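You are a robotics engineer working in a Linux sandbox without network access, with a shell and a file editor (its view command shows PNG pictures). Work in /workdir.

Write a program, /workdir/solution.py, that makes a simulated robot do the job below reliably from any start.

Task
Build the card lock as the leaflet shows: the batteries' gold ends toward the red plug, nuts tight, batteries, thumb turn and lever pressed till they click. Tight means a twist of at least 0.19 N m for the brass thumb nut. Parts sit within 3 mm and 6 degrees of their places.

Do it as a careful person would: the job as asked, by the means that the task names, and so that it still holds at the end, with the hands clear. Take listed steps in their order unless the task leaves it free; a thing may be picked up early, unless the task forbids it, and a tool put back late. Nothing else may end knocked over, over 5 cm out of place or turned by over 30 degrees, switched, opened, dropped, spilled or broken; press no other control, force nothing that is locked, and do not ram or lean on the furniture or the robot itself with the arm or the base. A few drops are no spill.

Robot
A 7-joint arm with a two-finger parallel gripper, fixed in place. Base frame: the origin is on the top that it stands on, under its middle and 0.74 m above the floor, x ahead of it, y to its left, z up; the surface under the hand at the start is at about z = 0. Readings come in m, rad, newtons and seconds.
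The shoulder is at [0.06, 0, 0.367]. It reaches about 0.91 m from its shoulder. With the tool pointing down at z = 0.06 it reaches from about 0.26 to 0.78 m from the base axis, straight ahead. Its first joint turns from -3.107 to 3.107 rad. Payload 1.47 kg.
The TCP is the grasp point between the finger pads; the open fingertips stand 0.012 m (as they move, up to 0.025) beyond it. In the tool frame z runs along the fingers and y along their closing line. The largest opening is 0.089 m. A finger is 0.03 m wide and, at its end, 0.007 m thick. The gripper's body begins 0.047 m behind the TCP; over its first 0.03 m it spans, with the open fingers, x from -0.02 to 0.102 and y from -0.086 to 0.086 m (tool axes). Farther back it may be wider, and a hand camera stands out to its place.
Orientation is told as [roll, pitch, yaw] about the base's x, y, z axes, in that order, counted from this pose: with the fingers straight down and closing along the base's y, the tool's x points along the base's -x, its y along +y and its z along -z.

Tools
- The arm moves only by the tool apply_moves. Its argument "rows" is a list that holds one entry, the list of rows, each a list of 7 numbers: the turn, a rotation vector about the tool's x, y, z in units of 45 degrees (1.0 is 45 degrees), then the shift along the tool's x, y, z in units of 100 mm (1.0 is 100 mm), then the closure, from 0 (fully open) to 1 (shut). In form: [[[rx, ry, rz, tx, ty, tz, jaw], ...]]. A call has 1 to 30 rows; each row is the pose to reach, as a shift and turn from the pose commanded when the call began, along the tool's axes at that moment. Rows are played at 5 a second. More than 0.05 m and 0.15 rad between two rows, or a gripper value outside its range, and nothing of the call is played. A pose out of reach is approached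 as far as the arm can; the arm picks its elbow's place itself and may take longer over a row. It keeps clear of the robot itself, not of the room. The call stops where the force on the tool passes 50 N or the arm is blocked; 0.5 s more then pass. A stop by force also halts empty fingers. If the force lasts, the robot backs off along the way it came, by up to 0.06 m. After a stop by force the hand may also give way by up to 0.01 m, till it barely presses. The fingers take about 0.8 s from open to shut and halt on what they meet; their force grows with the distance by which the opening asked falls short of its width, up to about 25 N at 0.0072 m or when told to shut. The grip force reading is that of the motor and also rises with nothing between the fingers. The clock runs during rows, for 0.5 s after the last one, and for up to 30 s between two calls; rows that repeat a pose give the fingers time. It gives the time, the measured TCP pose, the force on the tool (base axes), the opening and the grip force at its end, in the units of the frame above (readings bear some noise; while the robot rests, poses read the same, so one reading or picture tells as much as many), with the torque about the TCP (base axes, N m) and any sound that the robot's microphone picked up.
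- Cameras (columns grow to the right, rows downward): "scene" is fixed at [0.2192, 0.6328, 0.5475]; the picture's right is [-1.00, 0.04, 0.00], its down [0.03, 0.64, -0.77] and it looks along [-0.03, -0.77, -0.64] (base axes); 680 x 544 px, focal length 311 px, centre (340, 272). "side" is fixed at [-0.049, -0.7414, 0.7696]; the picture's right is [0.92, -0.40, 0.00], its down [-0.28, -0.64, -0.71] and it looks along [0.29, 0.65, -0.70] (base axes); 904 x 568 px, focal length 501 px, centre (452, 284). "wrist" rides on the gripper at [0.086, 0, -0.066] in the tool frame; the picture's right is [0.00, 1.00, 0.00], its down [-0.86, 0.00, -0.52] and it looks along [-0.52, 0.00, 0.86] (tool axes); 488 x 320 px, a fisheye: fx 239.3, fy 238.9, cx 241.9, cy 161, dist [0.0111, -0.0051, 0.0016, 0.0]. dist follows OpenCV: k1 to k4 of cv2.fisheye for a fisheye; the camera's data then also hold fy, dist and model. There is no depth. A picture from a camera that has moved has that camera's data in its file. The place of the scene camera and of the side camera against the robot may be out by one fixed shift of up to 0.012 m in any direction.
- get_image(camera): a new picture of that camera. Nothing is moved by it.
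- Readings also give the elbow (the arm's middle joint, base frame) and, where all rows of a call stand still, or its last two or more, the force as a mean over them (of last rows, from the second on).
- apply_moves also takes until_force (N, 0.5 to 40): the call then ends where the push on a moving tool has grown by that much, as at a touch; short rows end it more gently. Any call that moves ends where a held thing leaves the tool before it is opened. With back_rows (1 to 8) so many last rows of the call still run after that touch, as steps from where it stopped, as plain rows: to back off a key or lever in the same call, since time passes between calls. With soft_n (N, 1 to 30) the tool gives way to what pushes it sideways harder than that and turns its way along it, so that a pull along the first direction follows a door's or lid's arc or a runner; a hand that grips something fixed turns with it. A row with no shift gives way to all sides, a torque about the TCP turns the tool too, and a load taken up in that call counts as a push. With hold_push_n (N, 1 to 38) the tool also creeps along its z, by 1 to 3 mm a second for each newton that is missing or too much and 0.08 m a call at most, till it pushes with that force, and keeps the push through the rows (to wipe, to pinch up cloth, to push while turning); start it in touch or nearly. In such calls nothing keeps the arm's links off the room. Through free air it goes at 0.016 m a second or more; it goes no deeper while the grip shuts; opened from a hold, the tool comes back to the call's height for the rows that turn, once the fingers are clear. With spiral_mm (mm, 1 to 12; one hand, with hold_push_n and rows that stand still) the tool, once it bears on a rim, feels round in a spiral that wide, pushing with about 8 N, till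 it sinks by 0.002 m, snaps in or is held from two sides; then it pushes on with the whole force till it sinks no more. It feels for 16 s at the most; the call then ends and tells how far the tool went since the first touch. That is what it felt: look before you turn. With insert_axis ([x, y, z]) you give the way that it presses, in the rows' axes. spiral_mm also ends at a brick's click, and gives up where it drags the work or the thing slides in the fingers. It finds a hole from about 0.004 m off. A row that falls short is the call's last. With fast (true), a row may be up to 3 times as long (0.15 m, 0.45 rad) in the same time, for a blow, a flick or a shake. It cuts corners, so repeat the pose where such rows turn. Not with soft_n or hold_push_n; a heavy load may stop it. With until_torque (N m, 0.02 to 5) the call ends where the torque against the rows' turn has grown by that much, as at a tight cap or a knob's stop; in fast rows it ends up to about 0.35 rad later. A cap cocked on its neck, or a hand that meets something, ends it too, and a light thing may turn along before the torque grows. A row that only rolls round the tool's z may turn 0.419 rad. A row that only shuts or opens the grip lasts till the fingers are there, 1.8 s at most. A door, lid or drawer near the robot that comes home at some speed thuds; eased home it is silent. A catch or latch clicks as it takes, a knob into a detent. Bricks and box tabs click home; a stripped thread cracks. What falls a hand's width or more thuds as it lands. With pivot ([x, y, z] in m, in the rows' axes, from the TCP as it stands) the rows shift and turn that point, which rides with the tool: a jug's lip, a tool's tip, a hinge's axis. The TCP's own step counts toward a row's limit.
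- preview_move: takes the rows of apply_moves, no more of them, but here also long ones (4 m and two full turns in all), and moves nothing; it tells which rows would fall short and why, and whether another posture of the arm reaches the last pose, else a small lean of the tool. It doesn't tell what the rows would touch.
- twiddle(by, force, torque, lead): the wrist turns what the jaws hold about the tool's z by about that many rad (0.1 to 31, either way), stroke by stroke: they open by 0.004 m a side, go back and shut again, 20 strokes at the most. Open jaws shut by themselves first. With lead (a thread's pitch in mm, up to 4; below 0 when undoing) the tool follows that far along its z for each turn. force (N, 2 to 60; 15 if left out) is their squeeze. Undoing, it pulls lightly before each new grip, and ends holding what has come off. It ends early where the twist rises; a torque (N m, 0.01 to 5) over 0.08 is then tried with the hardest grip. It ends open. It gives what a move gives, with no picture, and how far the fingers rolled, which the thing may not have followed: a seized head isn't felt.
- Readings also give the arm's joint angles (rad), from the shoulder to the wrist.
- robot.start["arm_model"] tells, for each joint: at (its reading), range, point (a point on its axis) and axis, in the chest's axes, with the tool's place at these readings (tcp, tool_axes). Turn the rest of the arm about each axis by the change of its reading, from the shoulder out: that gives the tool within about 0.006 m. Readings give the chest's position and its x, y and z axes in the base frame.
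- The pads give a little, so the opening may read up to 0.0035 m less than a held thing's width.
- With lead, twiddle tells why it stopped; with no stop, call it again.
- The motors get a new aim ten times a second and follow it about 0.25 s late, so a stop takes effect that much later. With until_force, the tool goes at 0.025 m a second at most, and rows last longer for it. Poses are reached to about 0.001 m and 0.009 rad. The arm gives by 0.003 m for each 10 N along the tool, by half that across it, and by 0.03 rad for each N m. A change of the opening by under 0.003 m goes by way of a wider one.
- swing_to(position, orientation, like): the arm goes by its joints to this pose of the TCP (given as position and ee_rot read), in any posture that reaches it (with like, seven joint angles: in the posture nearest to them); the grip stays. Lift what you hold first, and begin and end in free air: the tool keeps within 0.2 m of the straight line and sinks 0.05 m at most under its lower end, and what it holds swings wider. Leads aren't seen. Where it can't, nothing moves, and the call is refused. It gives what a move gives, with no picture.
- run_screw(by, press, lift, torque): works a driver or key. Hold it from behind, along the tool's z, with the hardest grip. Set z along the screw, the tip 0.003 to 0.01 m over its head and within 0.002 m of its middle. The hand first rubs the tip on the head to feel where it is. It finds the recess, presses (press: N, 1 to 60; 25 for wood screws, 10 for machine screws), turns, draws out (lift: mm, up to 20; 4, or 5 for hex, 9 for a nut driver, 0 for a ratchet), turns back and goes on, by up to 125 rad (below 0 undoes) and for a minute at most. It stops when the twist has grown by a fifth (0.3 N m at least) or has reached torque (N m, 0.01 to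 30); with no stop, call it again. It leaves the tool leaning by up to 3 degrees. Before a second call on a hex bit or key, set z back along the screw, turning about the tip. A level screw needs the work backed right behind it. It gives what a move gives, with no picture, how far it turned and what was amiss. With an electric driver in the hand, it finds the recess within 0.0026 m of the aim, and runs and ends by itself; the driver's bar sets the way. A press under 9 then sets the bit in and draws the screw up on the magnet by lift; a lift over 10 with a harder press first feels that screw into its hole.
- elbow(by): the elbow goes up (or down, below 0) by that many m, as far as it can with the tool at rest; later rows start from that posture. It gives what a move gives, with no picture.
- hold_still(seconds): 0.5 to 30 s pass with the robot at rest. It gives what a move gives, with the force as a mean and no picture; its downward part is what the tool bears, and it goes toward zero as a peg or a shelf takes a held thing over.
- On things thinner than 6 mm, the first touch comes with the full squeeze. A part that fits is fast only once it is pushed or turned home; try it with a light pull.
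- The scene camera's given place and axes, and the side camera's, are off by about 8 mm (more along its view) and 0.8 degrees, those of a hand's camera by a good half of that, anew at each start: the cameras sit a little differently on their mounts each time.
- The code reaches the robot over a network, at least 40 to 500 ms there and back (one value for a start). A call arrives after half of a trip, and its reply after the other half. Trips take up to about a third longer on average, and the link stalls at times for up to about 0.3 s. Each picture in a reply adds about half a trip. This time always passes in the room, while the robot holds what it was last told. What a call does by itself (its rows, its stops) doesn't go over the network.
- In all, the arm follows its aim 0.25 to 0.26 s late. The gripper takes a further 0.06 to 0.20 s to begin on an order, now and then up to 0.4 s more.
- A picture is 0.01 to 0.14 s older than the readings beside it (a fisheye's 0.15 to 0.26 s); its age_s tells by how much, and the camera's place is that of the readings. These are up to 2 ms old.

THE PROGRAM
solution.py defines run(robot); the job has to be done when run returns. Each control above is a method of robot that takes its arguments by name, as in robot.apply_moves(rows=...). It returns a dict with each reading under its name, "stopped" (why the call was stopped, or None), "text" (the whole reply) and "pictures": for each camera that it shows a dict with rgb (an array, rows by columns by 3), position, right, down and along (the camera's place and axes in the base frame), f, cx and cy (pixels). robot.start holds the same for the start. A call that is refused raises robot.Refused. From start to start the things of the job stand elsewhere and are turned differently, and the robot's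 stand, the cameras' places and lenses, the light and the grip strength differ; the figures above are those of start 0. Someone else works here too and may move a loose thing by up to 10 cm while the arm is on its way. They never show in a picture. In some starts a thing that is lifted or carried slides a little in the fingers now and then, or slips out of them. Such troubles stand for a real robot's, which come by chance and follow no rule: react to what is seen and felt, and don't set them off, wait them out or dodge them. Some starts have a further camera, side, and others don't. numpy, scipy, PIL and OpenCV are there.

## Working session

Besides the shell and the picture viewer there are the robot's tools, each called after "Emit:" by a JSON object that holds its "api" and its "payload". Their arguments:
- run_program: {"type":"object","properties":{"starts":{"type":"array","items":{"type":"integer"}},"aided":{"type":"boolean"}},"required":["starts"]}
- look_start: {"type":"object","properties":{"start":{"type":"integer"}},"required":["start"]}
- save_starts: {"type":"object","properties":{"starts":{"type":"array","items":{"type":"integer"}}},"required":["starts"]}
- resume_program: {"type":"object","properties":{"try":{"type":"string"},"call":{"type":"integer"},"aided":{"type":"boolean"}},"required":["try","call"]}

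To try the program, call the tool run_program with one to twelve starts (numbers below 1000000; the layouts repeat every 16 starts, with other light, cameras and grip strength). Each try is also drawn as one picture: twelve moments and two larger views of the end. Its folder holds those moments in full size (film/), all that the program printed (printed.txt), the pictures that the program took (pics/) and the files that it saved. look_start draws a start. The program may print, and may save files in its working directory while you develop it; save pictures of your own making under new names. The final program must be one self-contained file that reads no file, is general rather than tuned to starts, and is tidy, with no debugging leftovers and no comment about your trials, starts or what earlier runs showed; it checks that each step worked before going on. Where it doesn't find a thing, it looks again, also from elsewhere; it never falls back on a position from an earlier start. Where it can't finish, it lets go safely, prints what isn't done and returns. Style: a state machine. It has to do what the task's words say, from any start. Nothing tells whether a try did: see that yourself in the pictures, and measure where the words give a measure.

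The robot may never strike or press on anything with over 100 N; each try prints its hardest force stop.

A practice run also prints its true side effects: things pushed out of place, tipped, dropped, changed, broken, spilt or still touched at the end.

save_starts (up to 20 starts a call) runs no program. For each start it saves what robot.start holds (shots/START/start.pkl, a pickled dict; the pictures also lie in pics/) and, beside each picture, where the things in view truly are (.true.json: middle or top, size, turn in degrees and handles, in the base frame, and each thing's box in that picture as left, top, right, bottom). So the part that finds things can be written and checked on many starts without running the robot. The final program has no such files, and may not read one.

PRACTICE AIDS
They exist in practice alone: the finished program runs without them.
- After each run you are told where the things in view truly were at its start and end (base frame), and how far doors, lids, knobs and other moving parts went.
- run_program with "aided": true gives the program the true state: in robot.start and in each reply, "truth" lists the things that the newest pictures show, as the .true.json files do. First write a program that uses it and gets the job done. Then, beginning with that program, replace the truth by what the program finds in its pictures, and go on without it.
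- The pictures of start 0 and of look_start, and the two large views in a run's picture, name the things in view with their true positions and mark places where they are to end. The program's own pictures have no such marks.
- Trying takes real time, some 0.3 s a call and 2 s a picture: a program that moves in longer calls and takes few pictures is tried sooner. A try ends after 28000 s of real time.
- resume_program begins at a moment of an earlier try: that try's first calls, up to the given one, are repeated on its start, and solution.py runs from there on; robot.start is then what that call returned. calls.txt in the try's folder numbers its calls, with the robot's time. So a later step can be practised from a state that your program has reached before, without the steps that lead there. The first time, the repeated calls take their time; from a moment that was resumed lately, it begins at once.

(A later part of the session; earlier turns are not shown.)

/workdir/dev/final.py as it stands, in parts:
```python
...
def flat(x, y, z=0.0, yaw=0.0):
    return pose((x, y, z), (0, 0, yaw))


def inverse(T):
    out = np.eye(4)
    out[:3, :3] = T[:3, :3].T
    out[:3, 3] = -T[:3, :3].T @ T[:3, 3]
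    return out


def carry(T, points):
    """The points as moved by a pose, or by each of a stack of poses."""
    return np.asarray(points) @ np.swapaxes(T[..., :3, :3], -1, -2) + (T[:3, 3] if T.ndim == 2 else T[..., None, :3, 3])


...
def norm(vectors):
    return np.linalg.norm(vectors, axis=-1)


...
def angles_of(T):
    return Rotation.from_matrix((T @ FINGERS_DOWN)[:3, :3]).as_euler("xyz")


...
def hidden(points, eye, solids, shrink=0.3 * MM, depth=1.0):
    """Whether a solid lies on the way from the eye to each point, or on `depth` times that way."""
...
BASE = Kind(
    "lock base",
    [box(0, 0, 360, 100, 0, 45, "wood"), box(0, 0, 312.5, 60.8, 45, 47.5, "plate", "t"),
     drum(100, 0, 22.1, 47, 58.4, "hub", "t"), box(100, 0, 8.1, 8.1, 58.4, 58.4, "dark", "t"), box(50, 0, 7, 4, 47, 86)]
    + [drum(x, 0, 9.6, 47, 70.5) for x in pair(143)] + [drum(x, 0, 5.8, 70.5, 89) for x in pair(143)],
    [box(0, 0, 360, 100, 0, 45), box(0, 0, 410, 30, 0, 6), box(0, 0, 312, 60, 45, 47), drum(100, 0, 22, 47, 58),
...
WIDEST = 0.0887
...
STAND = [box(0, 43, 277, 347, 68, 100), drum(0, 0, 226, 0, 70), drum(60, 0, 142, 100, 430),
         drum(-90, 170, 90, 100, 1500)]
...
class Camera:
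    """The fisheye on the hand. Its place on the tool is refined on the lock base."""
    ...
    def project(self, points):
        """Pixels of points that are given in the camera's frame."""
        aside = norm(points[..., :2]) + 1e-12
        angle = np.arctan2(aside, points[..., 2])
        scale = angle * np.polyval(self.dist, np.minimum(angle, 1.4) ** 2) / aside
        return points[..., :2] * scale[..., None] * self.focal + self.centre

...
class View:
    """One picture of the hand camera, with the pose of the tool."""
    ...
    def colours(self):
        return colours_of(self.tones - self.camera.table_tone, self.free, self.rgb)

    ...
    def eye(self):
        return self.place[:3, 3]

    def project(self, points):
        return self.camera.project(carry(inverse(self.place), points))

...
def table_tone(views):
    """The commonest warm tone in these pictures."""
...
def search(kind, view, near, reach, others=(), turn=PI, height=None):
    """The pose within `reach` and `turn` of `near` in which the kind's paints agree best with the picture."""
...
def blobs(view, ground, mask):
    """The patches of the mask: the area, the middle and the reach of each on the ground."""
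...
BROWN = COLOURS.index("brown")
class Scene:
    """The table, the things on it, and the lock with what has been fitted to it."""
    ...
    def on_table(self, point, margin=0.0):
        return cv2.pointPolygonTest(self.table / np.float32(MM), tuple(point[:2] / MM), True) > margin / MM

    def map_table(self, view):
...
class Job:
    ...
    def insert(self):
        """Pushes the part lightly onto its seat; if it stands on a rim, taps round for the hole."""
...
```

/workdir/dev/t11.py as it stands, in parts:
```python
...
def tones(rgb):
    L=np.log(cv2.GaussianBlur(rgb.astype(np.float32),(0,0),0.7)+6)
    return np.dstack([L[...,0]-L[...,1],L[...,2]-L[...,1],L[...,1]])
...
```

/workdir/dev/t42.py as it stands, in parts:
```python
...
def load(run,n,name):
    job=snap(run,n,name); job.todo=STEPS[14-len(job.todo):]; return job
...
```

```bash
cd /workdir && cat dev/p2_view.py dev/p2_find.py dev/p2_scene.py
```

```text
# ---------------------------------------------------------------- the hand camera

class Camera:
    """The fisheye on the hand. Its place on the tool is refined on the lock base."""

    def __init__(self, reading):
        picture = reading["pictures"]["wrist"]
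        place = np.eye(4)
        axes = np.array([picture["right"], picture["down"], picture["along"]]).T
        place[:3, :3], place[:3, 3] = Rotation.from_matrix(axes).as_matrix(), picture["position"]
        self.mount = inverse(tool_pose(reading)) @ place
        self.focal = np.array([picture["f"], picture["fy"]])
        self.centre = np.array([picture["cx"], picture["cy"]]) - 0.5
        self.dist = np.append(np.array(picture["dist"])[::-1], 1)
        self.size = np.array(picture["rgb"].shape[1::-1])
        pixels = np.stack(np.meshgrid(*map(np.arange, self.size)), -1)
        offsets = (pixels - self.centre) / self.focal
        angle = norm(offsets)
        for _ in range(4):
            angle = norm(offsets) / np.polyval(self.dist, angle ** 2)
        self.rays = np.dstack([offsets * (np.sin(angle) / (norm(offsets) + 1e-9))[..., None], np.cos(angle)])
        self.table_tone = None
        self.field = (angle < 1.0) & (pixels > 2).all(-1) & (pixels < self.size - [3, 24]).all(-1)

    def project(self, points):
        """Pixels of points that are given in the camera's frame."""
        aside = norm(points[..., :2]) + 1e-12
        angle = np.arctan2(aside, points[..., 2])
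        scale = angle * np.polyval(self.dist, np.minimum(angle, 1.4) ** 2) / aside
        return points[..., :2] * scale[..., None] * self.focal + self.centre

    def free_field(self, width):
        """The pixels that show the room and not the fingers."""
        pad, tip = width / 2 / MM, fingertip(width) / MM
        mask = self.field.astype(np.uint8)
        for side in (-1, 1):
            for half, inner, outer, front, back in ((16.5, 0, 8, 0, 20), (16.5, 0, 13, 14, 45), (20, -8, 42, 42, 70)):
                corners = itertools.product(pair(half), side * (pad + np.array([inner - 0.5, outer])),
                                            (tip - front + 0.5, tip - back))
                pixels = self.project(carry(inverse(self.mount), np.array(list(corners)) * MM))
                cv2.fillConvexPoly(mask, cv2.convexHull(pixels.round().astype(np.int32)), 0)
        return cv2.erode(mask, np.ones((5, 5), np.uint8)) > 0


def sample(image, pixels, method=cv2.INTER_LINEAR):
    """The image's values at these pixels, interpolated."""
    shape = pixels.shape[:-1]
    count = int(np.prod(shape))
    grid = np.zeros((count // 4096 + 1, 4096 if count > 4096 else max(count, 1), 2), np.float32)
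    grid.reshape(-1, 2)[:count] = pixels.reshape(-1, 2)
    values = cv2.remap(image, grid, None, method, borderMode=cv2.BORDER_REPLICATE)
    return values.reshape((-1,) + image.shape[2:])[:count].reshape(shape + image.shape[2:])


class View:
    """One picture of the hand camera, with the pose of the tool."""

    def __init__(self, camera, rgb, tool, width):
        self.camera, self.rgb, self.tool = camera, rgb, tool
        self.free = camera.free_field(width)
        self.soft = cv2.GaussianBlur(np.sqrt(rgb.astype(np.float32)), (0, 0), 0.6)
        logs = np.log(cv2.GaussianBlur(rgb.astype(np.float32), (0, 0), 0.8) + 6)
        self.tones = np.dstack([logs[..., 0] - logs[..., 1], logs[..., 2] - logs[..., 1], logs[..., 1]])

    @cached_property
    def colours(self):
        return colours_of(self.tones - self.camera.table_tone, self.free, self.rgb)

    @property
    def place(self):
        return self.tool @ self.camera.mount

    @property
    def eye(self):
        return self.place[:3, 3]

    def project(self, points):
        return self.camera.project(carry(inverse(self.place), points))

    def shows(self, pixels):
        column, row = np.moveaxis(np.clip(pixels.round(), 0, self.camera.size - 1).astype(int), -1, 0)
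        return self.free[row, column]

    def ground(self, height):
        """Where each pixel's ray meets the level plane at this height."""
        rays = self.camera.rays @ self.place[:3, :3].T
        return self.eye + rays * ((height - self.eye[2]) / np.minimum(rays[..., 2:], -0.02))


# ---------------------------------------------------------------- finding things by their colours

# How much each colour in a picture speaks for or against each paint of a shape.
COLOURS = ("table", "shade", "grey", "black", "blue", "green", "red", "brass", "brown", "glare")
PAINTS = {"steel": (-0.4, 0.3, 1, -0.3, -1, -1, -1, -1, -0.3, 0.8),
          "white": (-0.7, 0, 1, -1, -1, -0.5, -1, -1, -1, 0.8),
          "grey": (-0.7, 0.1, 1, 0, -1, -1, -1, -1, -0.5, 0.8),
          "mirror": (0, 0.3, 0.4, 0, -1, -1, -1, -1, 0, 0.3),
          "plate": (-1, -0.5, 1, 0.8, 0, -1, -1, -1, -1, 0.5),
          "black": (-1, -0.2, 0.5, 1, -0.5, -0.5, 0, -1, -0.5, 0),
          "label": (-2, -1, -0.5, 2, -2, 2, -2, -2, -1, -0.5),
          "dark": (-0.3, 0.5, 0, 1, -1, -1, -1, 0.3, 0.5, -0.5),
          "blue": (-0.7, -0.3, 0.1, 0.2, 1, -1, -1, -1, -1, 0),
          "green": (-0.7, -0.3, -0.2, 0, -1, 1, -1, -1, -1, 0),
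          "red": (-1, -1, -1, -1, -1, -1, 8, -1, 0, -1),
          "brass": (-0.7, -0.1, -0.7, -0.3, -1, -1, -0.5, 1, 0.2, 0.8),
          "hub": (-2, -2, -4, -1, -4, -4, -4, 8, 0, 4),
          "wood": (-1, 0.1, -0.7, -0.3, -1, -1, 0, 0, 1, -1),
          "pine": (-0.7, 0, -0.7, -1, -1, -1, -1, 0, 1, -0.5),
          "paper": (1,) * 10}
SHINY = ("steel", "white", "grey")
Sighting = namedtuple("Sighting", "T score share area")  # score is 1 at best; share is how much of the thing shows


def ramp(values, low, high):
    return np.clip((values - low) / (high - low), 0, 1)


def table_tone(views):
    """The commonest warm tone in these pictures."""
    tones = np.vstack([view.tones[view.free] for view in views])
    tones = tones[(tones[:, 2] > np.percentile(tones[:, 2], 30)) & (tones[:, 0] - tones[:, 1] > 0.1)]
    apart = tones[::len(tones) // 300, None, :2] - tones[::len(tones) // 3000, :2]
    tone = tones[::len(tones) // 300][(norm(apart) < 0.03).sum(1).argmax()]
    return np.median(tones[norm(tones[:, :2] - tone[:2]) < 0.04], 0)


def colours_of(tones, free, rgb):
    """Each pixel's shares of the COLOURS, from its tones as against the table's."""
    def smooth(image):
        small = cv2.resize(image, None, fx=1 / 8, fy=1 / 8, interpolation=cv2.INTER_AREA)
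        return cv2.resize(cv2.GaussianBlur(small, (0, 0), 4), image.shape[::-1])

    red, blue, light = np.moveaxis(tones, -1, 0)
    plain = ((np.hypot(red, blue) < 0.05) & (light > -0.7) & free).astype(np.float32)
    red, blue, light = (tone - smooth(tone * plain) / (smooth(plain) + 0.01) for tone in (red, blue, light))
    cool = ramp(blue - red, 0.04, 0.13)
    claims = {"blue": ramp(blue - red, 0.5, 0.7) * ramp(blue, 0.2, 0.35),
              "green": ramp(-red, 0.17, 0.3), "red": ramp(red + 0.4 * blue, 0.25, 0.5),
              "brass": np.maximum(ramp(-blue, 0.27, 0.42), ramp(-blue, 0.03, 0.15) * ramp(light, 0.2, 0.35)),
              "glare": ramp(rgb[..., :2].min(-1).astype(np.float32), 222, 238) * ramp(light, 0.15, 0.3),
              "black": np.maximum(cool * ramp(-light, 0.6, 0.95), ramp(-light, 1.3, 1.7)), "grey": cool,
              "brown": ramp(red + 0.35 * blue, 0.025, 0.055), "shade": ramp(-light, 0.12, 0.3), "table": 1}
    left, shares = np.ones_like(red), {}
    for colour, claim in claims.items():
        shares[colour] = left * claim
        left = left - shares[colour]
    return np.dstack([shares[colour] for colour in COLOURS]).astype(np.float32)


def painted(looks, eye, points):
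    """The paint that the ray through each point meets first, and how far along. Upright grey faces mirror the table."""
    paints, nearest = np.full(points.shape[:-1], "", "U6"), np.full(points.shape[:-1], np.inf)
    for k, solid in enumerate(looks):
        depth = solid.entry(eye, points, -0.01 * MM * (k + 1))
        front = depth < nearest
        paints[front], nearest[front] = solid.paint or "mirror", depth[front]
        if solid.paint in SHINY and solid.T[2, 2] > 0.99:
            heights = eye[2] + (points[..., 2] - eye[2]) * np.minimum(depth, 9)
            paints[front & (heights < solid.T[2, 3] + solid.half[2] - 2 * MM)] = "mirror"
    return paints, nearest


def level_grid(centre, height, cell, count):
    ticks = np.arange(-count, count + 1) * cell
    return np.dstack([*np.meshgrid(centre[0] + ticks, centre[1] + ticks), np.full((len(ticks),) * 2, height)])


def search(kind, view, near, reach, others=(), turn=PI, height=None):
    """The pose within `reach` and `turn` of `near` in which the kind's paints agree best with the picture."""
    height = near[2, 3] + (0.7 * kind.height if height is None else height)
    slant = norm(view.eye[:2] - near[:2, 3]) / max(view.eye[2] - height, 0.03)
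    size = kind.radius + min(0.7 * kind.height * (slant + 0.2), 0.5 * kind.radius + 0.01) + 0.004
    cell = max(size / (30 if turn > 1 else 70), reach / 25, 0.7 * norm(view.eye - near[:3, 3]) / view.camera.focal[0])
    count, spare = int(size / cell) + 2, int(np.ceil(reach / cell))
    window = level_grid(near[:2, 3], height, cell, count + spare)
    pixels = view.project(window)
    usable = view.shows(pixels) & ~hidden(window, view.eye, others, 0, 9)
    colours = sample(view.colours, pixels) * usable[..., None]
    votes = {paint: colours @ np.float32(row) for paint, row in PAINTS.items()}
    main = kind.looks[0].paint
    spill = -0.7 * colours @ np.float32(np.array(PAINTS[main]) == 1)
    grid = window[spare:len(window) - spare, spare:len(window) - spare]
    period = min(2 * turn, 2 * PI / kind.repeats)
    steps = 1 if kind.is_round else int(period * kind.radius / (3 * cell)) + 1
    best = (-np.inf, None)
    for yaw in (np.arange(steps) - (steps - 1) / 2) * period / steps:
        T = near @ flat(0, 0, 0, yaw)
        paints, _ = painted(kind.looks, carry(inverse(T), view.eye), carry(inverse(T), grid))
        body = (paints != "").astype(np.float32)
        wider = cv2.dilate(body, np.ones((5, 5)))
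        total = cv2.matchTemplate(spill, wider - body, cv2.TM_CCORR)
        for paint in {solid.paint or "mirror" for solid in kind.looks} | {"mirror"}:
            total += cv2.matchTemplate(votes[paint], (paints == paint).astype(np.float32), cv2.TM_CCORR)
        if total.max() > best[0]:
            row, column = np.unravel_index(total.argmax(), total.shape)
            shown = usable[row:row + len(grid), column:column + len(grid)] * wider
            worth = (shown * body * np.where(paints == "mirror", 0.3, 1)).sum()
            best = (total.max(), Sighting(shifted(T, np.array([column - spare, row - spare, 0]) * cell),
                                          total.max() / max(worth, 1), shown.sum() / max(wider.sum(), 1),
                                          worth * cell ** 2))
    return best[1]


def blobs(view, ground, mask):
    """The patches of the mask: the area, the middle and the reach of each on the ground."""
    labels, count = ndimage.label(cv2.morphologyEx(mask.astype(np.uint8), cv2.MORPH_CLOSE, np.ones((3, 3))))
    area = norm(ground - view.eye) ** 3 / abs(view.eye[2] - ground[..., 2]) / view.camera.focal.prod()
    found = []
    for label, size in enumerate(ndimage.sum(area, labels, range(1, count + 1)), 1):
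        if size > 20 * MM ** 2:
            inside = labels == label
            middle = np.average(ground[inside], 0, area[inside])
            found.append((size, middle, norm(ground[inside] - middle).max()))
    return found


# ---------------------------------------------------------------- what is known of the room

# The colour that gives each kind away, and the least and the most of it that is seen, in mm2.
TELLTALES = ((TRAY, "brown", 3000, 16000), (BLOCK, "brown", 400, 4500), (COVER, "grey", 5000, 60000),
             (HOLDER, "red", 20, 400), (HOLDER, "black", 1500, 12000), (LEVER, "grey", 500, 7000),
             (BOARD, "green", 150, 2500), (BATTERY, "blue", 100, 3500), (MOTOR, "grey", 400, 5000),
             (THUMB_TURN, "grey", 80, 3000), (CAM, "brass", 350, 3000), (NUT, "brass", 120, 3000),
             (CAM, "glare", 300, 1500), (NUT, "glare", 150, 1000), (THUMB_TURN, "glare", 100, 1000),
             (MOTOR, "glare", 300, 2000))
SURE = 1.4  # the trust at which a thing's kind is beyond doubt
BROWN = COLOURS.index("brown")


class Scene:
    """The table, the things on it, and the lock with what has been fitted to it."""

    def __init__(self):
        self.things, self.fitted, self.base, self.leaflet = [], [], None, None
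        self.table = np.zeros((0, 2), np.float32)

    @property
    def facing(self):
        """The lock's frame, turned so that its y points away from the robot."""
        return self.base.T @ flat(0, 0, 0, PI * (self.base.T[:2, 1] @ self.base.T[:2, 3] < 0))

    def everything(self):
        """All things but those that are both in doubt and one too many."""
        def is_surplus(thing):
            return (self.of_kind(thing.kind).index(thing) + sum(part.kind is thing.kind for part in self.fitted)
                    >= thing.kind.count and thing.trust < SURE)

        loose = [thing for thing in self.things if not is_surplus(thing)]
        return loose + self.fitted + [*filter(None, (self.base, self.leaflet))]

    def hulls(self, *without):
        return [solid for thing in self.everything() if thing not in without for solid in thing.hull()]

    def obstacles(self, *without):
        """The things and the wall behind the table."""
        if self.base is None:
            return []
        far = carry(inverse(self.facing), np.c_[self.table, np.zeros(len(self.table))])[:, 1].max()
        return self.hulls(*without) + [box(0, far / MM + 500, 4000, 1000, -100, 1500).placed(self.facing)]

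    def covers(self, *without):
        """What may stand in the way of a view."""
        return STAND + self.hulls(*without, *self.of_kind(TRAY))

    def of_kind(self, kind):
        return sorted((thing for thing in self.things if thing.kind is kind), key=lambda thing: -thing.trust)

    def on_table(self, point, margin=0.0):
        return cv2.pointPolygonTest(self.table / np.float32(MM), tuple(point[:2] / MM), True) > margin / MM

    def map_table(self, view):
        ground = view.ground(0.0)
        mask = (view.colours[..., 0] > 0.8) & view.free & (norm(ground - view.eye) < 2.6 * view.eye[2])
        labels, count = ndimage.label(cv2.erode(mask.astype(np.uint8), np.ones((5, 5))))
        large = np.bincount(labels.ravel()) > 2500
        points = np.vstack([self.table, ground[large[labels] & (labels > 0), :2].astype(np.float32)])
        if len(points):
            self.table = cv2.convexHull(points)[:, 0]

    def find_base(self, view):
        ground = view.ground(0.0)
        mask = (view.colours[..., BROWN] > 0.5) & view.free & ~hidden(ground, view.eye, STAND)
        for size, middle, _ in blobs(view, ground, mask):
            if size > 0.008 and self.on_table(middle):
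                seen = search(BASE, view, flat(*middle[:2]), 0.2, STAND, height=0.045)
                seen = search(BASE, view, seen.T, 0.02, STAND, 0.1, 0.045)
                grade = seen.score * seen.share
                if seen.score > 0.6 and seen.share > 0.6 and (self.base is None or grade > self.base.grade):
                    self.base = Thing(BASE, seen.T, grade)

    def find_leaflet(self, views):
        """The sheet stands behind the lock; its pose is where its rim parts paper from table in all the views."""
        rim = np.array([(x, 0, 0, 1) for x in np.linspace(-0.19, 0.19, 20)]
                       + [(side * 0.21, y, -side, 0) for side in (-1, 1) for y in np.linspace(0.01, 0.1, 10)])
        face = np.array(list(itertools.product(np.linspace(-0.19, 0.19, 9), (0.025, 0.05, 0.08, 0.12))))
        T = self.facing @ flat(0, 0.22)
        for step in (0.016, 0.004, 0.001):
            inside, outside = (rim[:, :2] + way * (step + 0.001) * rim[:, 2:] for way in (1, -1))
            points = carry(LEAFLET_SLOPE, np.pad(np.vstack([inside, outside, face]), ((0, 0), (0, 1))))
            ticks = np.arange(-4, 5) * step
            wide = np.arange(-12, 13) * step if step > 0.01 else ticks
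            turns = ticks[abs(ticks) < 0.05] * 4
            poses = np.array([T @ flat(x, y, 0, yaw) for x in wide for y in wide[abs(wide) < 0.13] for yaw in turns])
            total = np.zeros(len(poses))
            for view in views:
                pixels = view.project(carry(poses, points))
                shown = np.split(view.shows(pixels), [len(rim), 2 * len(rim)], 1)
                table = np.split(sample(view.colours[..., :2].sum(-1), pixels), [len(rim), 2 * len(rim)], 1)
                total += ((table[1] - table[0]) * shown[0] * shown[1]).sum(1) - 2 * (table[2] * shown[2]).sum(1)
            T = poses[total.argmax()]
        self.leaflet = Thing(LEAFLET, T) if total.max() > 5 else None

    def observe(self, view):
        """Checks the loose things that are known against the view, and adds those that are new."""
        self.map_table(view)
        offers, tried = self.recheck(view), set()
        while self.take_best(offers + self.discover(view, tried)):
            offers = []

    def recheck(self, view):
        """Forgets what is gone and updates what shows better than before; returns the things that are now in doubt."""
        doubtful = []
        for thing in list(self.things):
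            if view.shows(view.project(carry(thing.T, thing.kind.corners))).mean() > 0.4:
                others = self.covers(thing)
                seen = search(thing.kind, view, thing.T, 0.008, others, 0.15)
                if seen.share > 0.5 and (seen.score < 0.1 or grade_of(seen, view) > thing.grade):
                    turned = search(thing.kind, view, thing.T @ flat(0, 0, 0, PI), 0.008, others, 0.15)
                    if thing.kind.repeats == 1 and turned.score > max(seen.score, 0.3):
                        seen, thing.T = turned, turned.T
                    fresh = self.examine(thing.kind, seen, view, others, thing.T)
                    if thing.trust >= SURE and (fresh.trust > 1.15 or fresh.match > 0.7):
                        fresh.trust, fresh.area = max(fresh.trust, SURE), max(fresh.area, thing.area)
                    if fresh.trust > min(SURE, thing.trust) - 0.25 and fresh.grade > thing.grade:
                        vars(thing).update(vars(fresh), visits=thing.visits)
                    if fresh.trust < SURE:
                        self.things.remove(thing)
                        doubtful += [thing] * bool(seen.score > 0.3)
        return doubtful

    def discover(self, view, tried):
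        """Tries each kind on the patches of its colour that nothing explains."""
        dubious = [thing for thing in self.things if len(self.of_kind(thing.kind)) > thing.kind.count]
        ground, others, found = view.ground(0.0), self.covers(*dubious), []
        mask = view.free & (norm(ground - view.eye) < min(0.62, 2.2 * view.eye[2]))
        mask[mask] = ~hidden(ground[mask], view.eye, others, -3 * MM)
        for tray in self.of_kind(TRAY):
            mask[mask] = ~(hidden(ground[mask], view.eye, tray.hull(), -3 * MM) & (view.colours[mask][:, BROWN] > 0.5))
        patches = {colour: blobs(view, ground, mask & (view.colours[..., k] > 0.5))
                   for k, colour in enumerate(COLOURS) if k > 1}
        for kind, colour, least, most in TELLTALES:
            for size, middle, reach in patches[colour]:
                key = (kind, colour, *(middle / 0.004).round())
                if least < size / MM ** 2 < most and key not in tried and self.on_table(middle, 0.01):
                    tried.add(key)
                    middle = middle + (view.eye - middle) * 0.7 * kind.height / view.eye[2]
                    seen = search(kind, view, flat(*middle[:2]), max(0.6 * reach, kind.radius), others)
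                    if seen.score > 0.2 and seen.share > 0.5:
                        seen = search(kind, view, seen.T, 0.005, others, 0.15)
                        if seen.score > 0.4 and seen.share > 0.6:
                            found.append(self.examine(kind, seen, view, others))
        return found

    @staticmethod
    def examine(kind, seen, view, others, *guesses):
        fit = max((refine(kind.looks, T, [view], (0.003, 0.003, 0, 0, 0, 0.15), (4, 3, 2, 1.5), others)
                   for T in [seen.T @ twin for twin in kind.twins] + list(guesses)), key=lambda fit: fit.match)
        thing = Thing(kind, fit.T if fit.match > 0.3 else seen.T, grade_of(seen, view),
                      min(seen.score, 0.8) + fit.match)
        thing.area, thing.match = seen.area * seen.score, fit.match
        return thing

    def take_best(self, offers):
        """Adds the things that match best, the large before the small, where there is room for them."""
        count, known = 0, list(self.things)
        for thing in sorted(offers, key=lambda thing: -thing.trust - 0.25 * np.log(thing.area + 1e-9)):
            clashes = [other for other in self.things if overlap(thing, other)]
            if thing.trust > 0.95 and all(other in known and other.area < 0.5 * thing.area for other in clashes):
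                self.things = [other for other in self.things if other not in clashes] + [thing]
                count += 1
        return count


def fit_base_and_mount(T, near, views):
    """Fits the base and the camera's place on the hand together: by the colours in the near views, then by edges."""
    camera, rows, offsets = views[0].camera, [0.2 * np.eye(4)], [np.zeros(4)]
    for view in near:
        middle = view.ground(0.047)[tuple(camera.size[::-1] // 2)]
        seen = search(BASE, view, T, 0.025, STAND, 0.03, 0.047)
        rows.append(np.c_[np.eye(2), -view.tool[:2, :2]])
        offsets.append((carry(seen.T @ inverse(T), middle) - middle)[:2])
    shifts = np.linalg.lstsq(np.vstack(rows), np.concatenate(offsets), rcond=None)[0]
    camera.mount = flat(*shifts[2:]) @ camera.mount
    mount_slack = (0.006,) * 3 + (0.012,) * 3
    T = refine(BASE.looks, shifted(T, (*shifts[:2], 0)), views, ON_TABLE, (10, 8, 6, 4, 3), STAND, mount_slack).T
    both_ways = [refine(BASE.looks, T @ flat(0, 0, 0, yaw), near, ON_TABLE, (3, 2), STAND) for yaw in (0, PI)]
    T = max(both_ways, key=lambda fit: fit.match).T
    return refine(BASE.looks, T, views, ON_TABLE, (4, 3, 2, 2, 1.5), STAND, mount_slack)


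def grade_of(seen, view):
    return seen.share ** 2 / norm(view.eye - seen.T[:3, 3])


def overlap(a, b):
    """Whether two things would fill the same room. Things may lie on the tray."""
    if (a.kind is TRAY) != (b.kind is TRAY) and BLOCK not in (a.kind, b.kind):
        return False
    cores = [np.vstack([carry(solid.T, CUBE * solid.half * 0.4) for solid in thing.hull()]) for thing in (a, b)]
    return any((solid.distance(core) < 0).any() for thing, core in zip((b, a), cores) for solid in thing.hull())
```

```bash
cd /workdir && python3 - <<'E'
import cv2,glob,numpy as np
fs=sorted(glob.glob('runs/042_start244/pics/*_wrist.png'))[:9]
print(fs)
ims=[cv2.resize(cv2.imread(f),(488,320)) for f in fs]
cv2.imwrite('v/a.png',np.vstack([np.hstack(ims[i:i+3]) for i in (0,3,6)]))
E
cat runs/042_start244/pics/006_wrist.json | head -c 900
```

```text
['runs/042_start244/pics/000_wrist.png', 'runs/042_start244/pics/006_wrist.png', 'runs/042_start244/pics/009_wrist.png', 'runs/042_start244/pics/013_wrist.png', 'runs/042_start244/pics/017_wrist.png', 'runs/042_start244/pics/022_wrist.png', 'runs/042_start244/pics/027_wrist.png', 'runs/042_start244/pics/031_wrist.png', 'runs/042_start244/pics/036_wrist.png']
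{"position": [0.3802, -0.2213, 0.4098], "right": [-0.5696, -0.8219, 0.0], "down": [-0.7746, 0.5369, 0.3344], "along": [-0.2748, 0.1904, -0.9425], "f": 239.3, "cx": 241.9, "cy": 161.0, "fy": 238.9, "dist": [0.0111, -0.0051, 0.0016, 0.0], "model": "fisheye", "age_s": 0.204}
```

View /workdir/v/a.png

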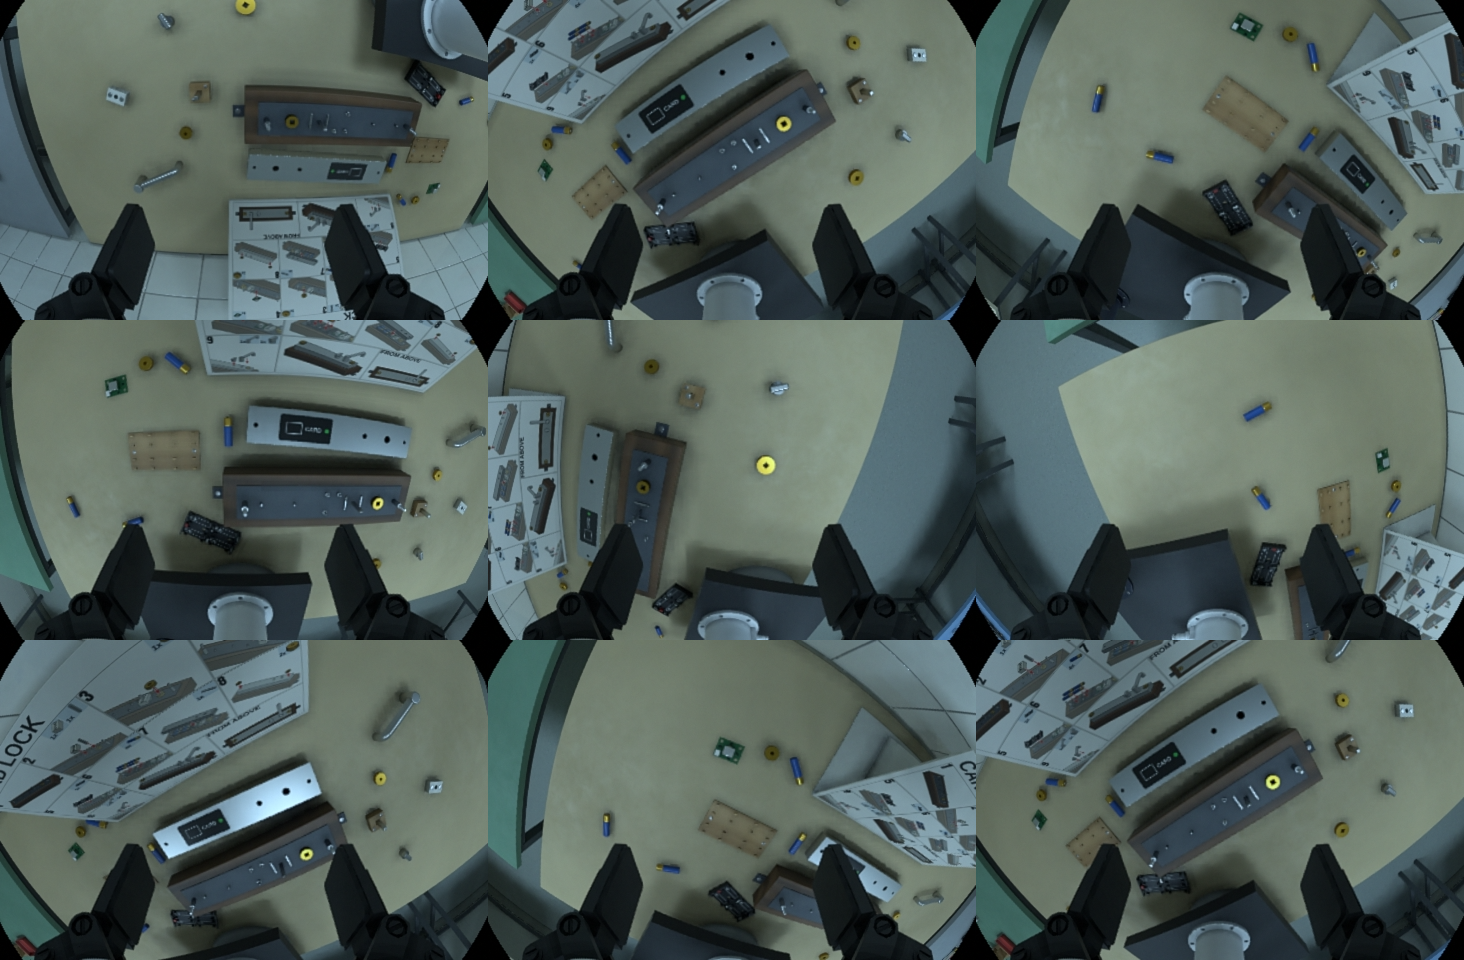

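```bash
cd /workdir && cat > dev/pv.py <<'E'
import sys,json,glob,cv2,numpy as np
sys.path.insert(0,'/workdir/dev')
from final import *
def place_of(j):
    P=np.eye(4);P[:3,:3]=Rotation.from_matrix(np.array([j['right'],j['down'],j['along']]).T).as_matrix();P[:3,3]=j['position'];return P
def cam_of(run):
    j=json.load(open(f'/workdir/runs/{run}/pics/000_wrist.json'))
    j['rgb']=cv2.imread(f'/workdir/runs/{run}/pics/000_wrist.png')[...,::-1]
    P=place_of(j)
    M=np.eye(4);M[:3,:3]=Rotation.from_matrix(np.array([[0,1,0],[-.857,0,-.515],[-.515,0,.857]]).T).as_matrix();M[:3,3]=(.086,0,-.066)
    T=P@inverse(M)
    return Camera({'pictures':{'wrist':j},'position':T[:3,3],'ee_rot':angles_of(T)})
def names(run): return sorted(glob.glob(f'/workdir/runs/{run}/pics/*_wrist.png'),key=lambda f:int(f.split('/')[-1].split('_')[0]))[1:]
def view_of(cam,f,width=WIDEST):
    j=json.load(open(f[:-3]+'json'))
    return View(cam,np.ascontiguousarray(cv2.imread(f)[...,::-1]),place_of(j)@inverse(cam.mount),width)
PAL=np.array([(150,200,220),(90,120,130),(200,200,200),(0,0,0),(255,0,0),(0,200,0),(0,0,255),(0,220,255),(30,70,140),(255,255,255)],np.float32)
def paint(v): return ((v.colours@PAL)*(.4+.6*v.free[...,None])).astype(np.uint8)
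E
cat > dev/t120.py <<'E'
from pv import *
run='042_start244';cam=cam_of(run);vs=[view_of(cam,f) for f in names(run)[:7]]
for k in range(2,8): print(k,table_tone(vs[:k]).round(3))
cam.table_tone=table_tone(vs[:2])
print('table px',vs[0].tones[30,420].round(3),'wood',vs[0].tones[82,320].round(3), vs[2].tones[194,300].round(3))
sc=Scene()
for v in vs:
    sc.map_table(v)
    ground=v.ground(0.0)
    mask=(v.colours[...,BROWN]>0.5)&v.free&~hidden(ground,v.eye,STAND)
    for size,middle,_ in blobs(v,ground,mask):
        if size>.002:
            seen=search(BASE,v,flat(*middle[:2]),0.2,STAND,height=0.045);seen=search(BASE,v,seen.T,0.02,STAND,0.1,0.045)
            print(round(size,4),middle.round(3),sc.on_table(middle),round(seen.score,2),round(seen.share,2),seen.T[:2,3].round(3))
cv2.imwrite('/workdir/v/a.png',np.vstack([np.hstack([v.rgb[...,::-1] for v in vs[:3]]),np.hstack([paint(v) for v in vs[:3]])]))
E
cd dev && python3 t120.py
```

```text
2 [ 0.009 -0.215  4.637]
3 [ 3.000e-03 -2.070e-01  4.643e+00]
4 [ 3.000e-03 -2.070e-01  4.651e+00]
5 [ 1.00e-03 -2.06e-01  4.68e+00]
6 [ 1.00e-03 -2.08e-01  4.68e+00]
7 [-2.000e-03 -1.980e-01  4.685e+00]
table px [-0.103 -0.113  4.89 ] wood [-0.026 -0.051  4.305] [-0.241  0.164  4.362]
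0.0023 [ 0.242 -0.055 -0.   ] False 0.09 0.63 [0.431 0.045]
```

View /workdir/v/a.png

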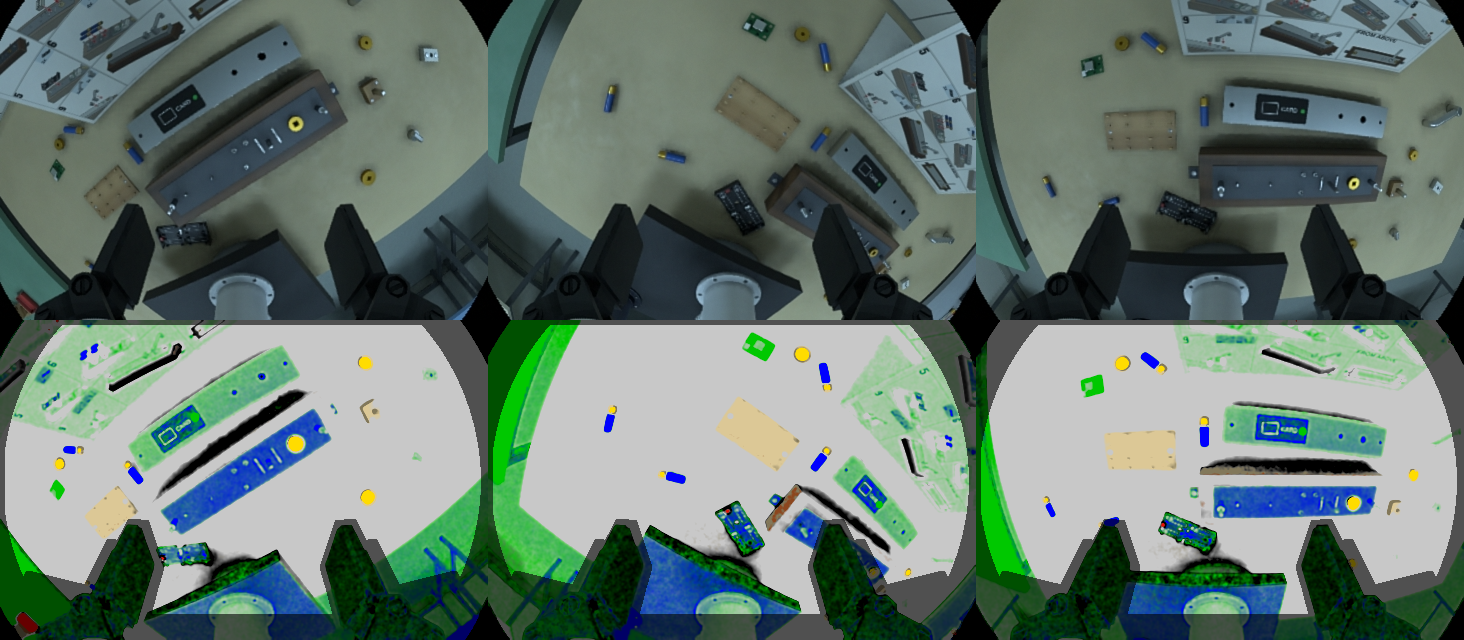

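```bash
cd /workdir && cat > dev/t121.py <<'E'
from pv import *
run='042_start242';cam=cam_of(run);fs=names(run)
P=np.array([[.069,.245,.007]])
sel=[]
for f in fs:
    j=json.load(open(f[:-3]+'json'));pl=place_of(j)
    px=cam.project(carry(inverse(pl),P))[0]
    if 30<px[0]<458 and 20<px[1]<230 and not hidden(P,pl[:3,3],STAND)[0]: sel.append((f,px,norm(pl[:3,3]-P[0])))
print(len(sel),[f.split('/')[-1][:4] for f,_,_ in sel][:60])
ims=[]
for f,px,d in sel[:9]+sel[12:60:8]:
    im=cv2.imread(f);cv2.circle(im,tuple(int(a) for a in px),22,(0,0,255),1);cv2.putText(im,f.split('/')[-1][:4],(60,310),0,.7,(0,255,255),2);ims.append(im)
ims=ims[:12]
cv2.imwrite('/workdir/v/a.png',np.vstack([np.hstack(ims[i:i+3]) for i in range(0,12,3)]))
E
cd dev && python3 t121.py; awk '{print $4}' ../runs/042_start242/calls.txt | sed -n 1,330p | uniq -c | awk '{printf "%s%s ",substr($2,1,2),$1}' | cut -c1-1500
```

```text
23 ['008_', '048_', '183_', '187_', '193_', '196_', '203_', '337_', '357_', '369_', '372_', '375_', '378_', '505_', '519_', '526_', '600_', '693_', '781_', '794_', '801_', '886_', '979_']
ap1 sw1 ho1 ge1 sw1 ho1 ge1 sw2 ho1 ge1 sw1 ho1 ge1 sw1 ho1 ge1 sw1 ho1 ge1 sw1 ho1 ge1 sw1 ho1 ge1 sw1 ho1 ge1 sw1 ho1 ge1 sw1 ho1 ge1 sw2 ho1 ge1 ap1 sw3 ho1 ge1 ap2 ho1 ge1 ap5 sw2 ho1 ge1 ap12 ho1 ap2 sw1 ho1 ge1 sw1 ho1 ge1 sw1 ho1 ge1 ap1 sw1 ho1 ge1 ap2 ho1 ge1 ap5 sw2 ho1 ge1 ap4 ho1 ap2 sw1 ho1 ge1 sw1 ho1 ge1 sw1 ho1 ge1 ap1 sw2 ho1 ge1 ap2 ho1 ge1 ap5 sw2 ho1 ge1 ap4 ho1 ap2 sw1 ho1 ge1 sw1 ho1 ge1 sw1 ho1 ge1 ap1 sw2 ho1 ge1 ap2 ho1 ge1 ap2 sw1 ho1 ge1 sw1 ho1 ge1 sw1 ho1 ge1 sw1 ho1 ge1 sw1 ho1 ge1 sw2 ho1 ge1 sw4 ho1 ge1 sw3 ho1 ge1 sw1 ho1 ge1 sw1 ho1 ge1 sw1 ho1 ge1 sw2 ho1 ge1 sw1 ho1 ge1 sw1 ho1 ge1 sw2 ap2 sw4 ho1 ge1 sw1 ho1 ge1 sw1 ho1 ge1 sw3 ho1 ge1 sw3 ho1 ge1 sw1 ho1 ge1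 sw1 ho1 ge1 sw1 ho1 ge1 sw2 ho1 ge1 sw1 ho1 ge1 sw2 ho1 ge1 sw2 ho1 ge1 sw1 ho1 ge1 sw2 ho1 ge1 sw1 ho1 ge1 sw1 ho1 ge1 sw1 ho1 ge1 sw1 ho1 ge1 sw1 ho1 ge1 sw2 ho1 ge1 sw1 ho1 ge1 ap1 sw1 ho1 ge1 ap2 ho1 ge1 ap6 sw2 ho1 ge1 sw1 ho1 ge1 sw1 ho1 ge1 sw1 ho1 ge1 sw1 ho1 ge1 sw1 ho1 ge1 sw1 ho1 ge1 sw1 ho1 ge1 sw1 ho1 ge1 Traceback (most recent call last):
  File "/workdir/dev/t121.py", line 14, in <module>
    cv2.imwrite('/workdir/v/a.png',np.vstack([np.hstack(ims[i:i+3]) for i in range(0,12,3)]))
                                   ~~~~~~~~~^^^^^^^^^^^^^^^^^^^^^^^^^^^^^^^^^^^^^^^^^^^^^^^^
    return _nx.concatenate(arrs, 0, dtype=dtype, casting=casting)
           ~~~~~~~~~~~~~~~^^^^^^^^^^^^^^^^^^^^^^^^^^^^^^^^^^^^^^^
ValueError: all the input array dimensions except for the concatenation axis must match exactly, but along dimension 1, the array at index 0 has size 1464 and the array at index 3 has size 976
```

View /workdir/v/a.png

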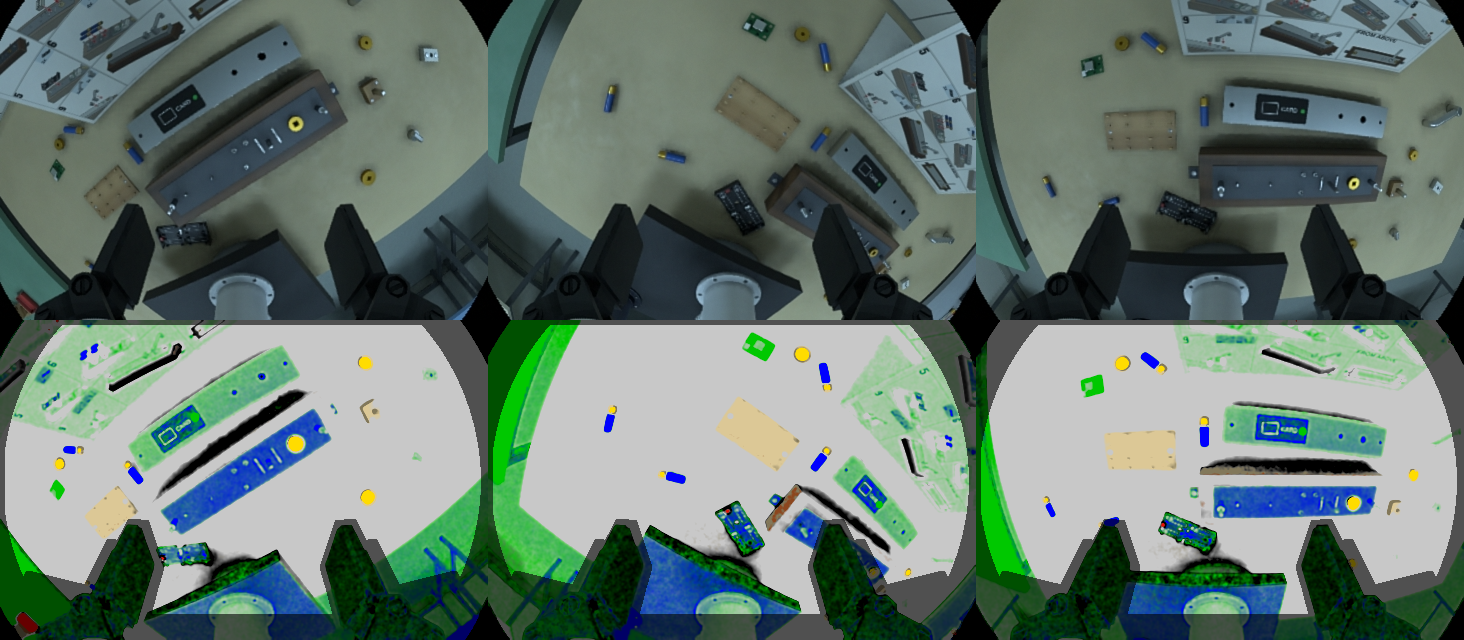

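```bash
cd /workdir/dev && sed -i 's/sel\[:9\]+sel\[12:60:8\]/sel[:1]+sel[2:13]/' t121.py && python3 t121.py >/dev/null
```

```text
(no output)
```

View /workdir/v/a.png

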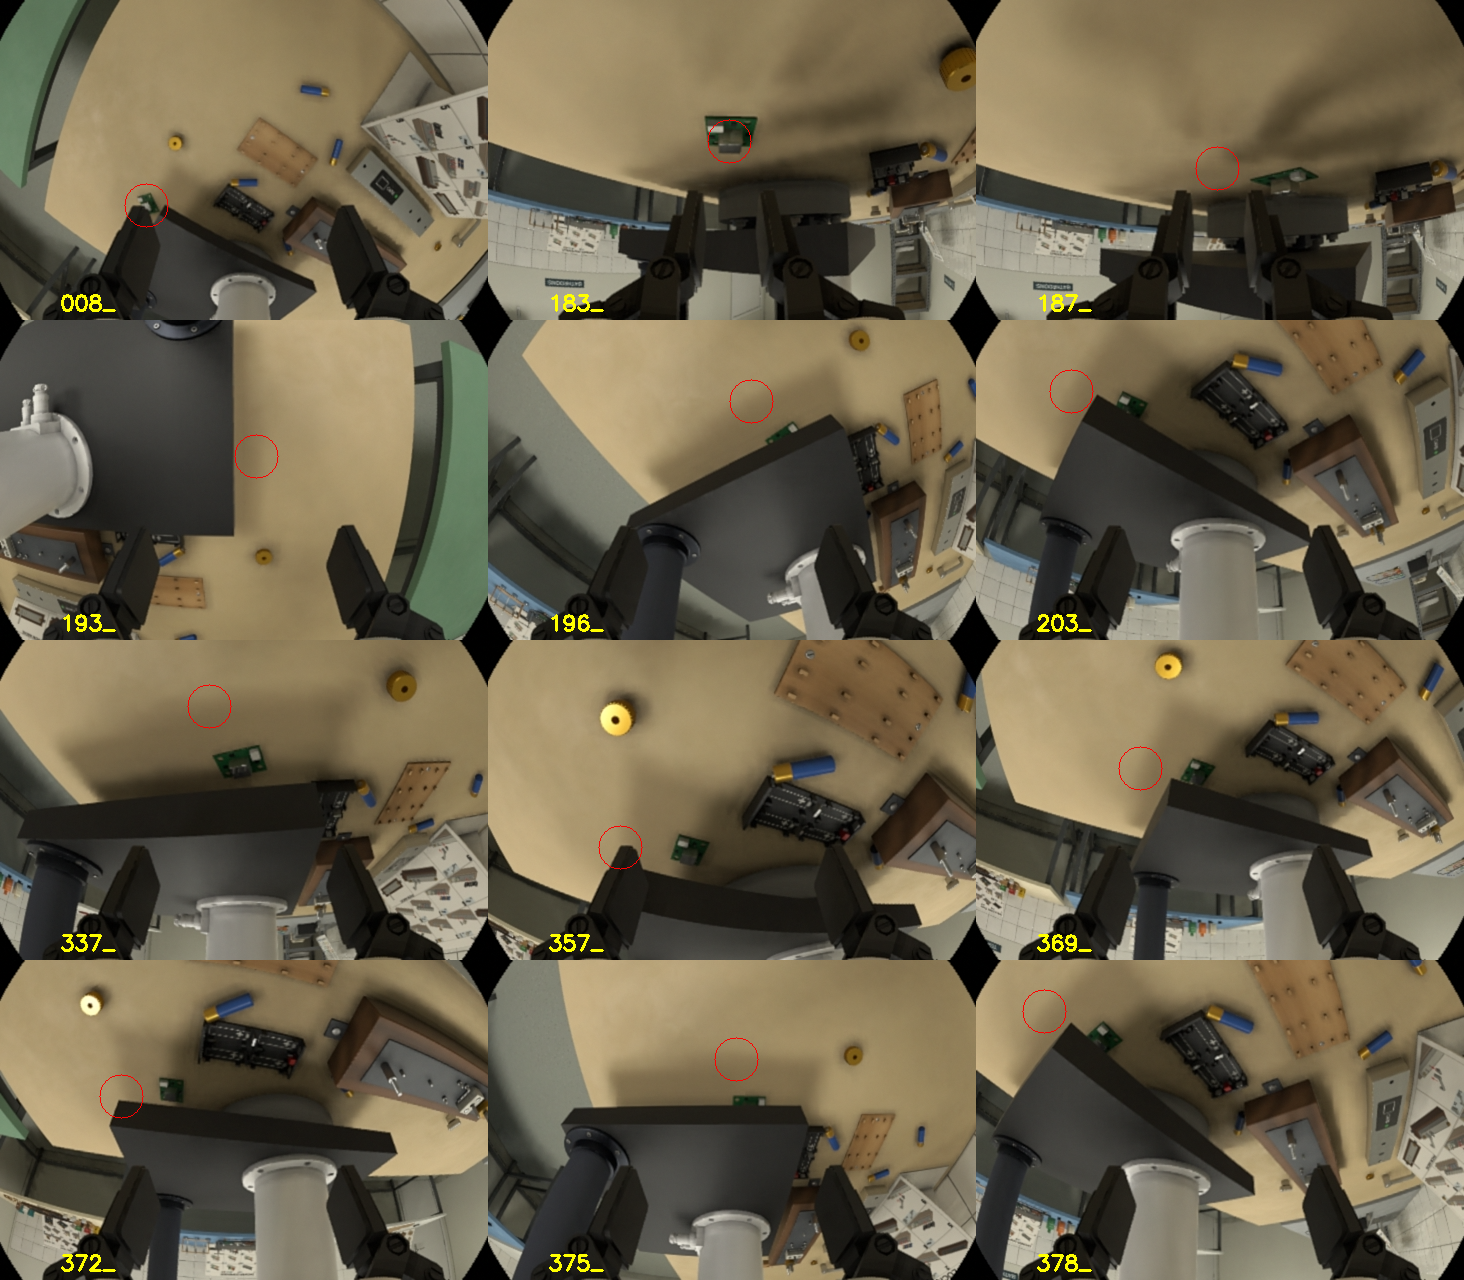

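```bash
cd /workdir && awk '{print $4}' runs/042_start245/calls.txt | sort | uniq -c; awk 'NF>4' runs/042_start245/calls.txt | cut -c1-170 | head -60
```

```text
    276 apply_moves
    111 get_image
    127 hold_still
    123 swing_to
      5 twiddle
```

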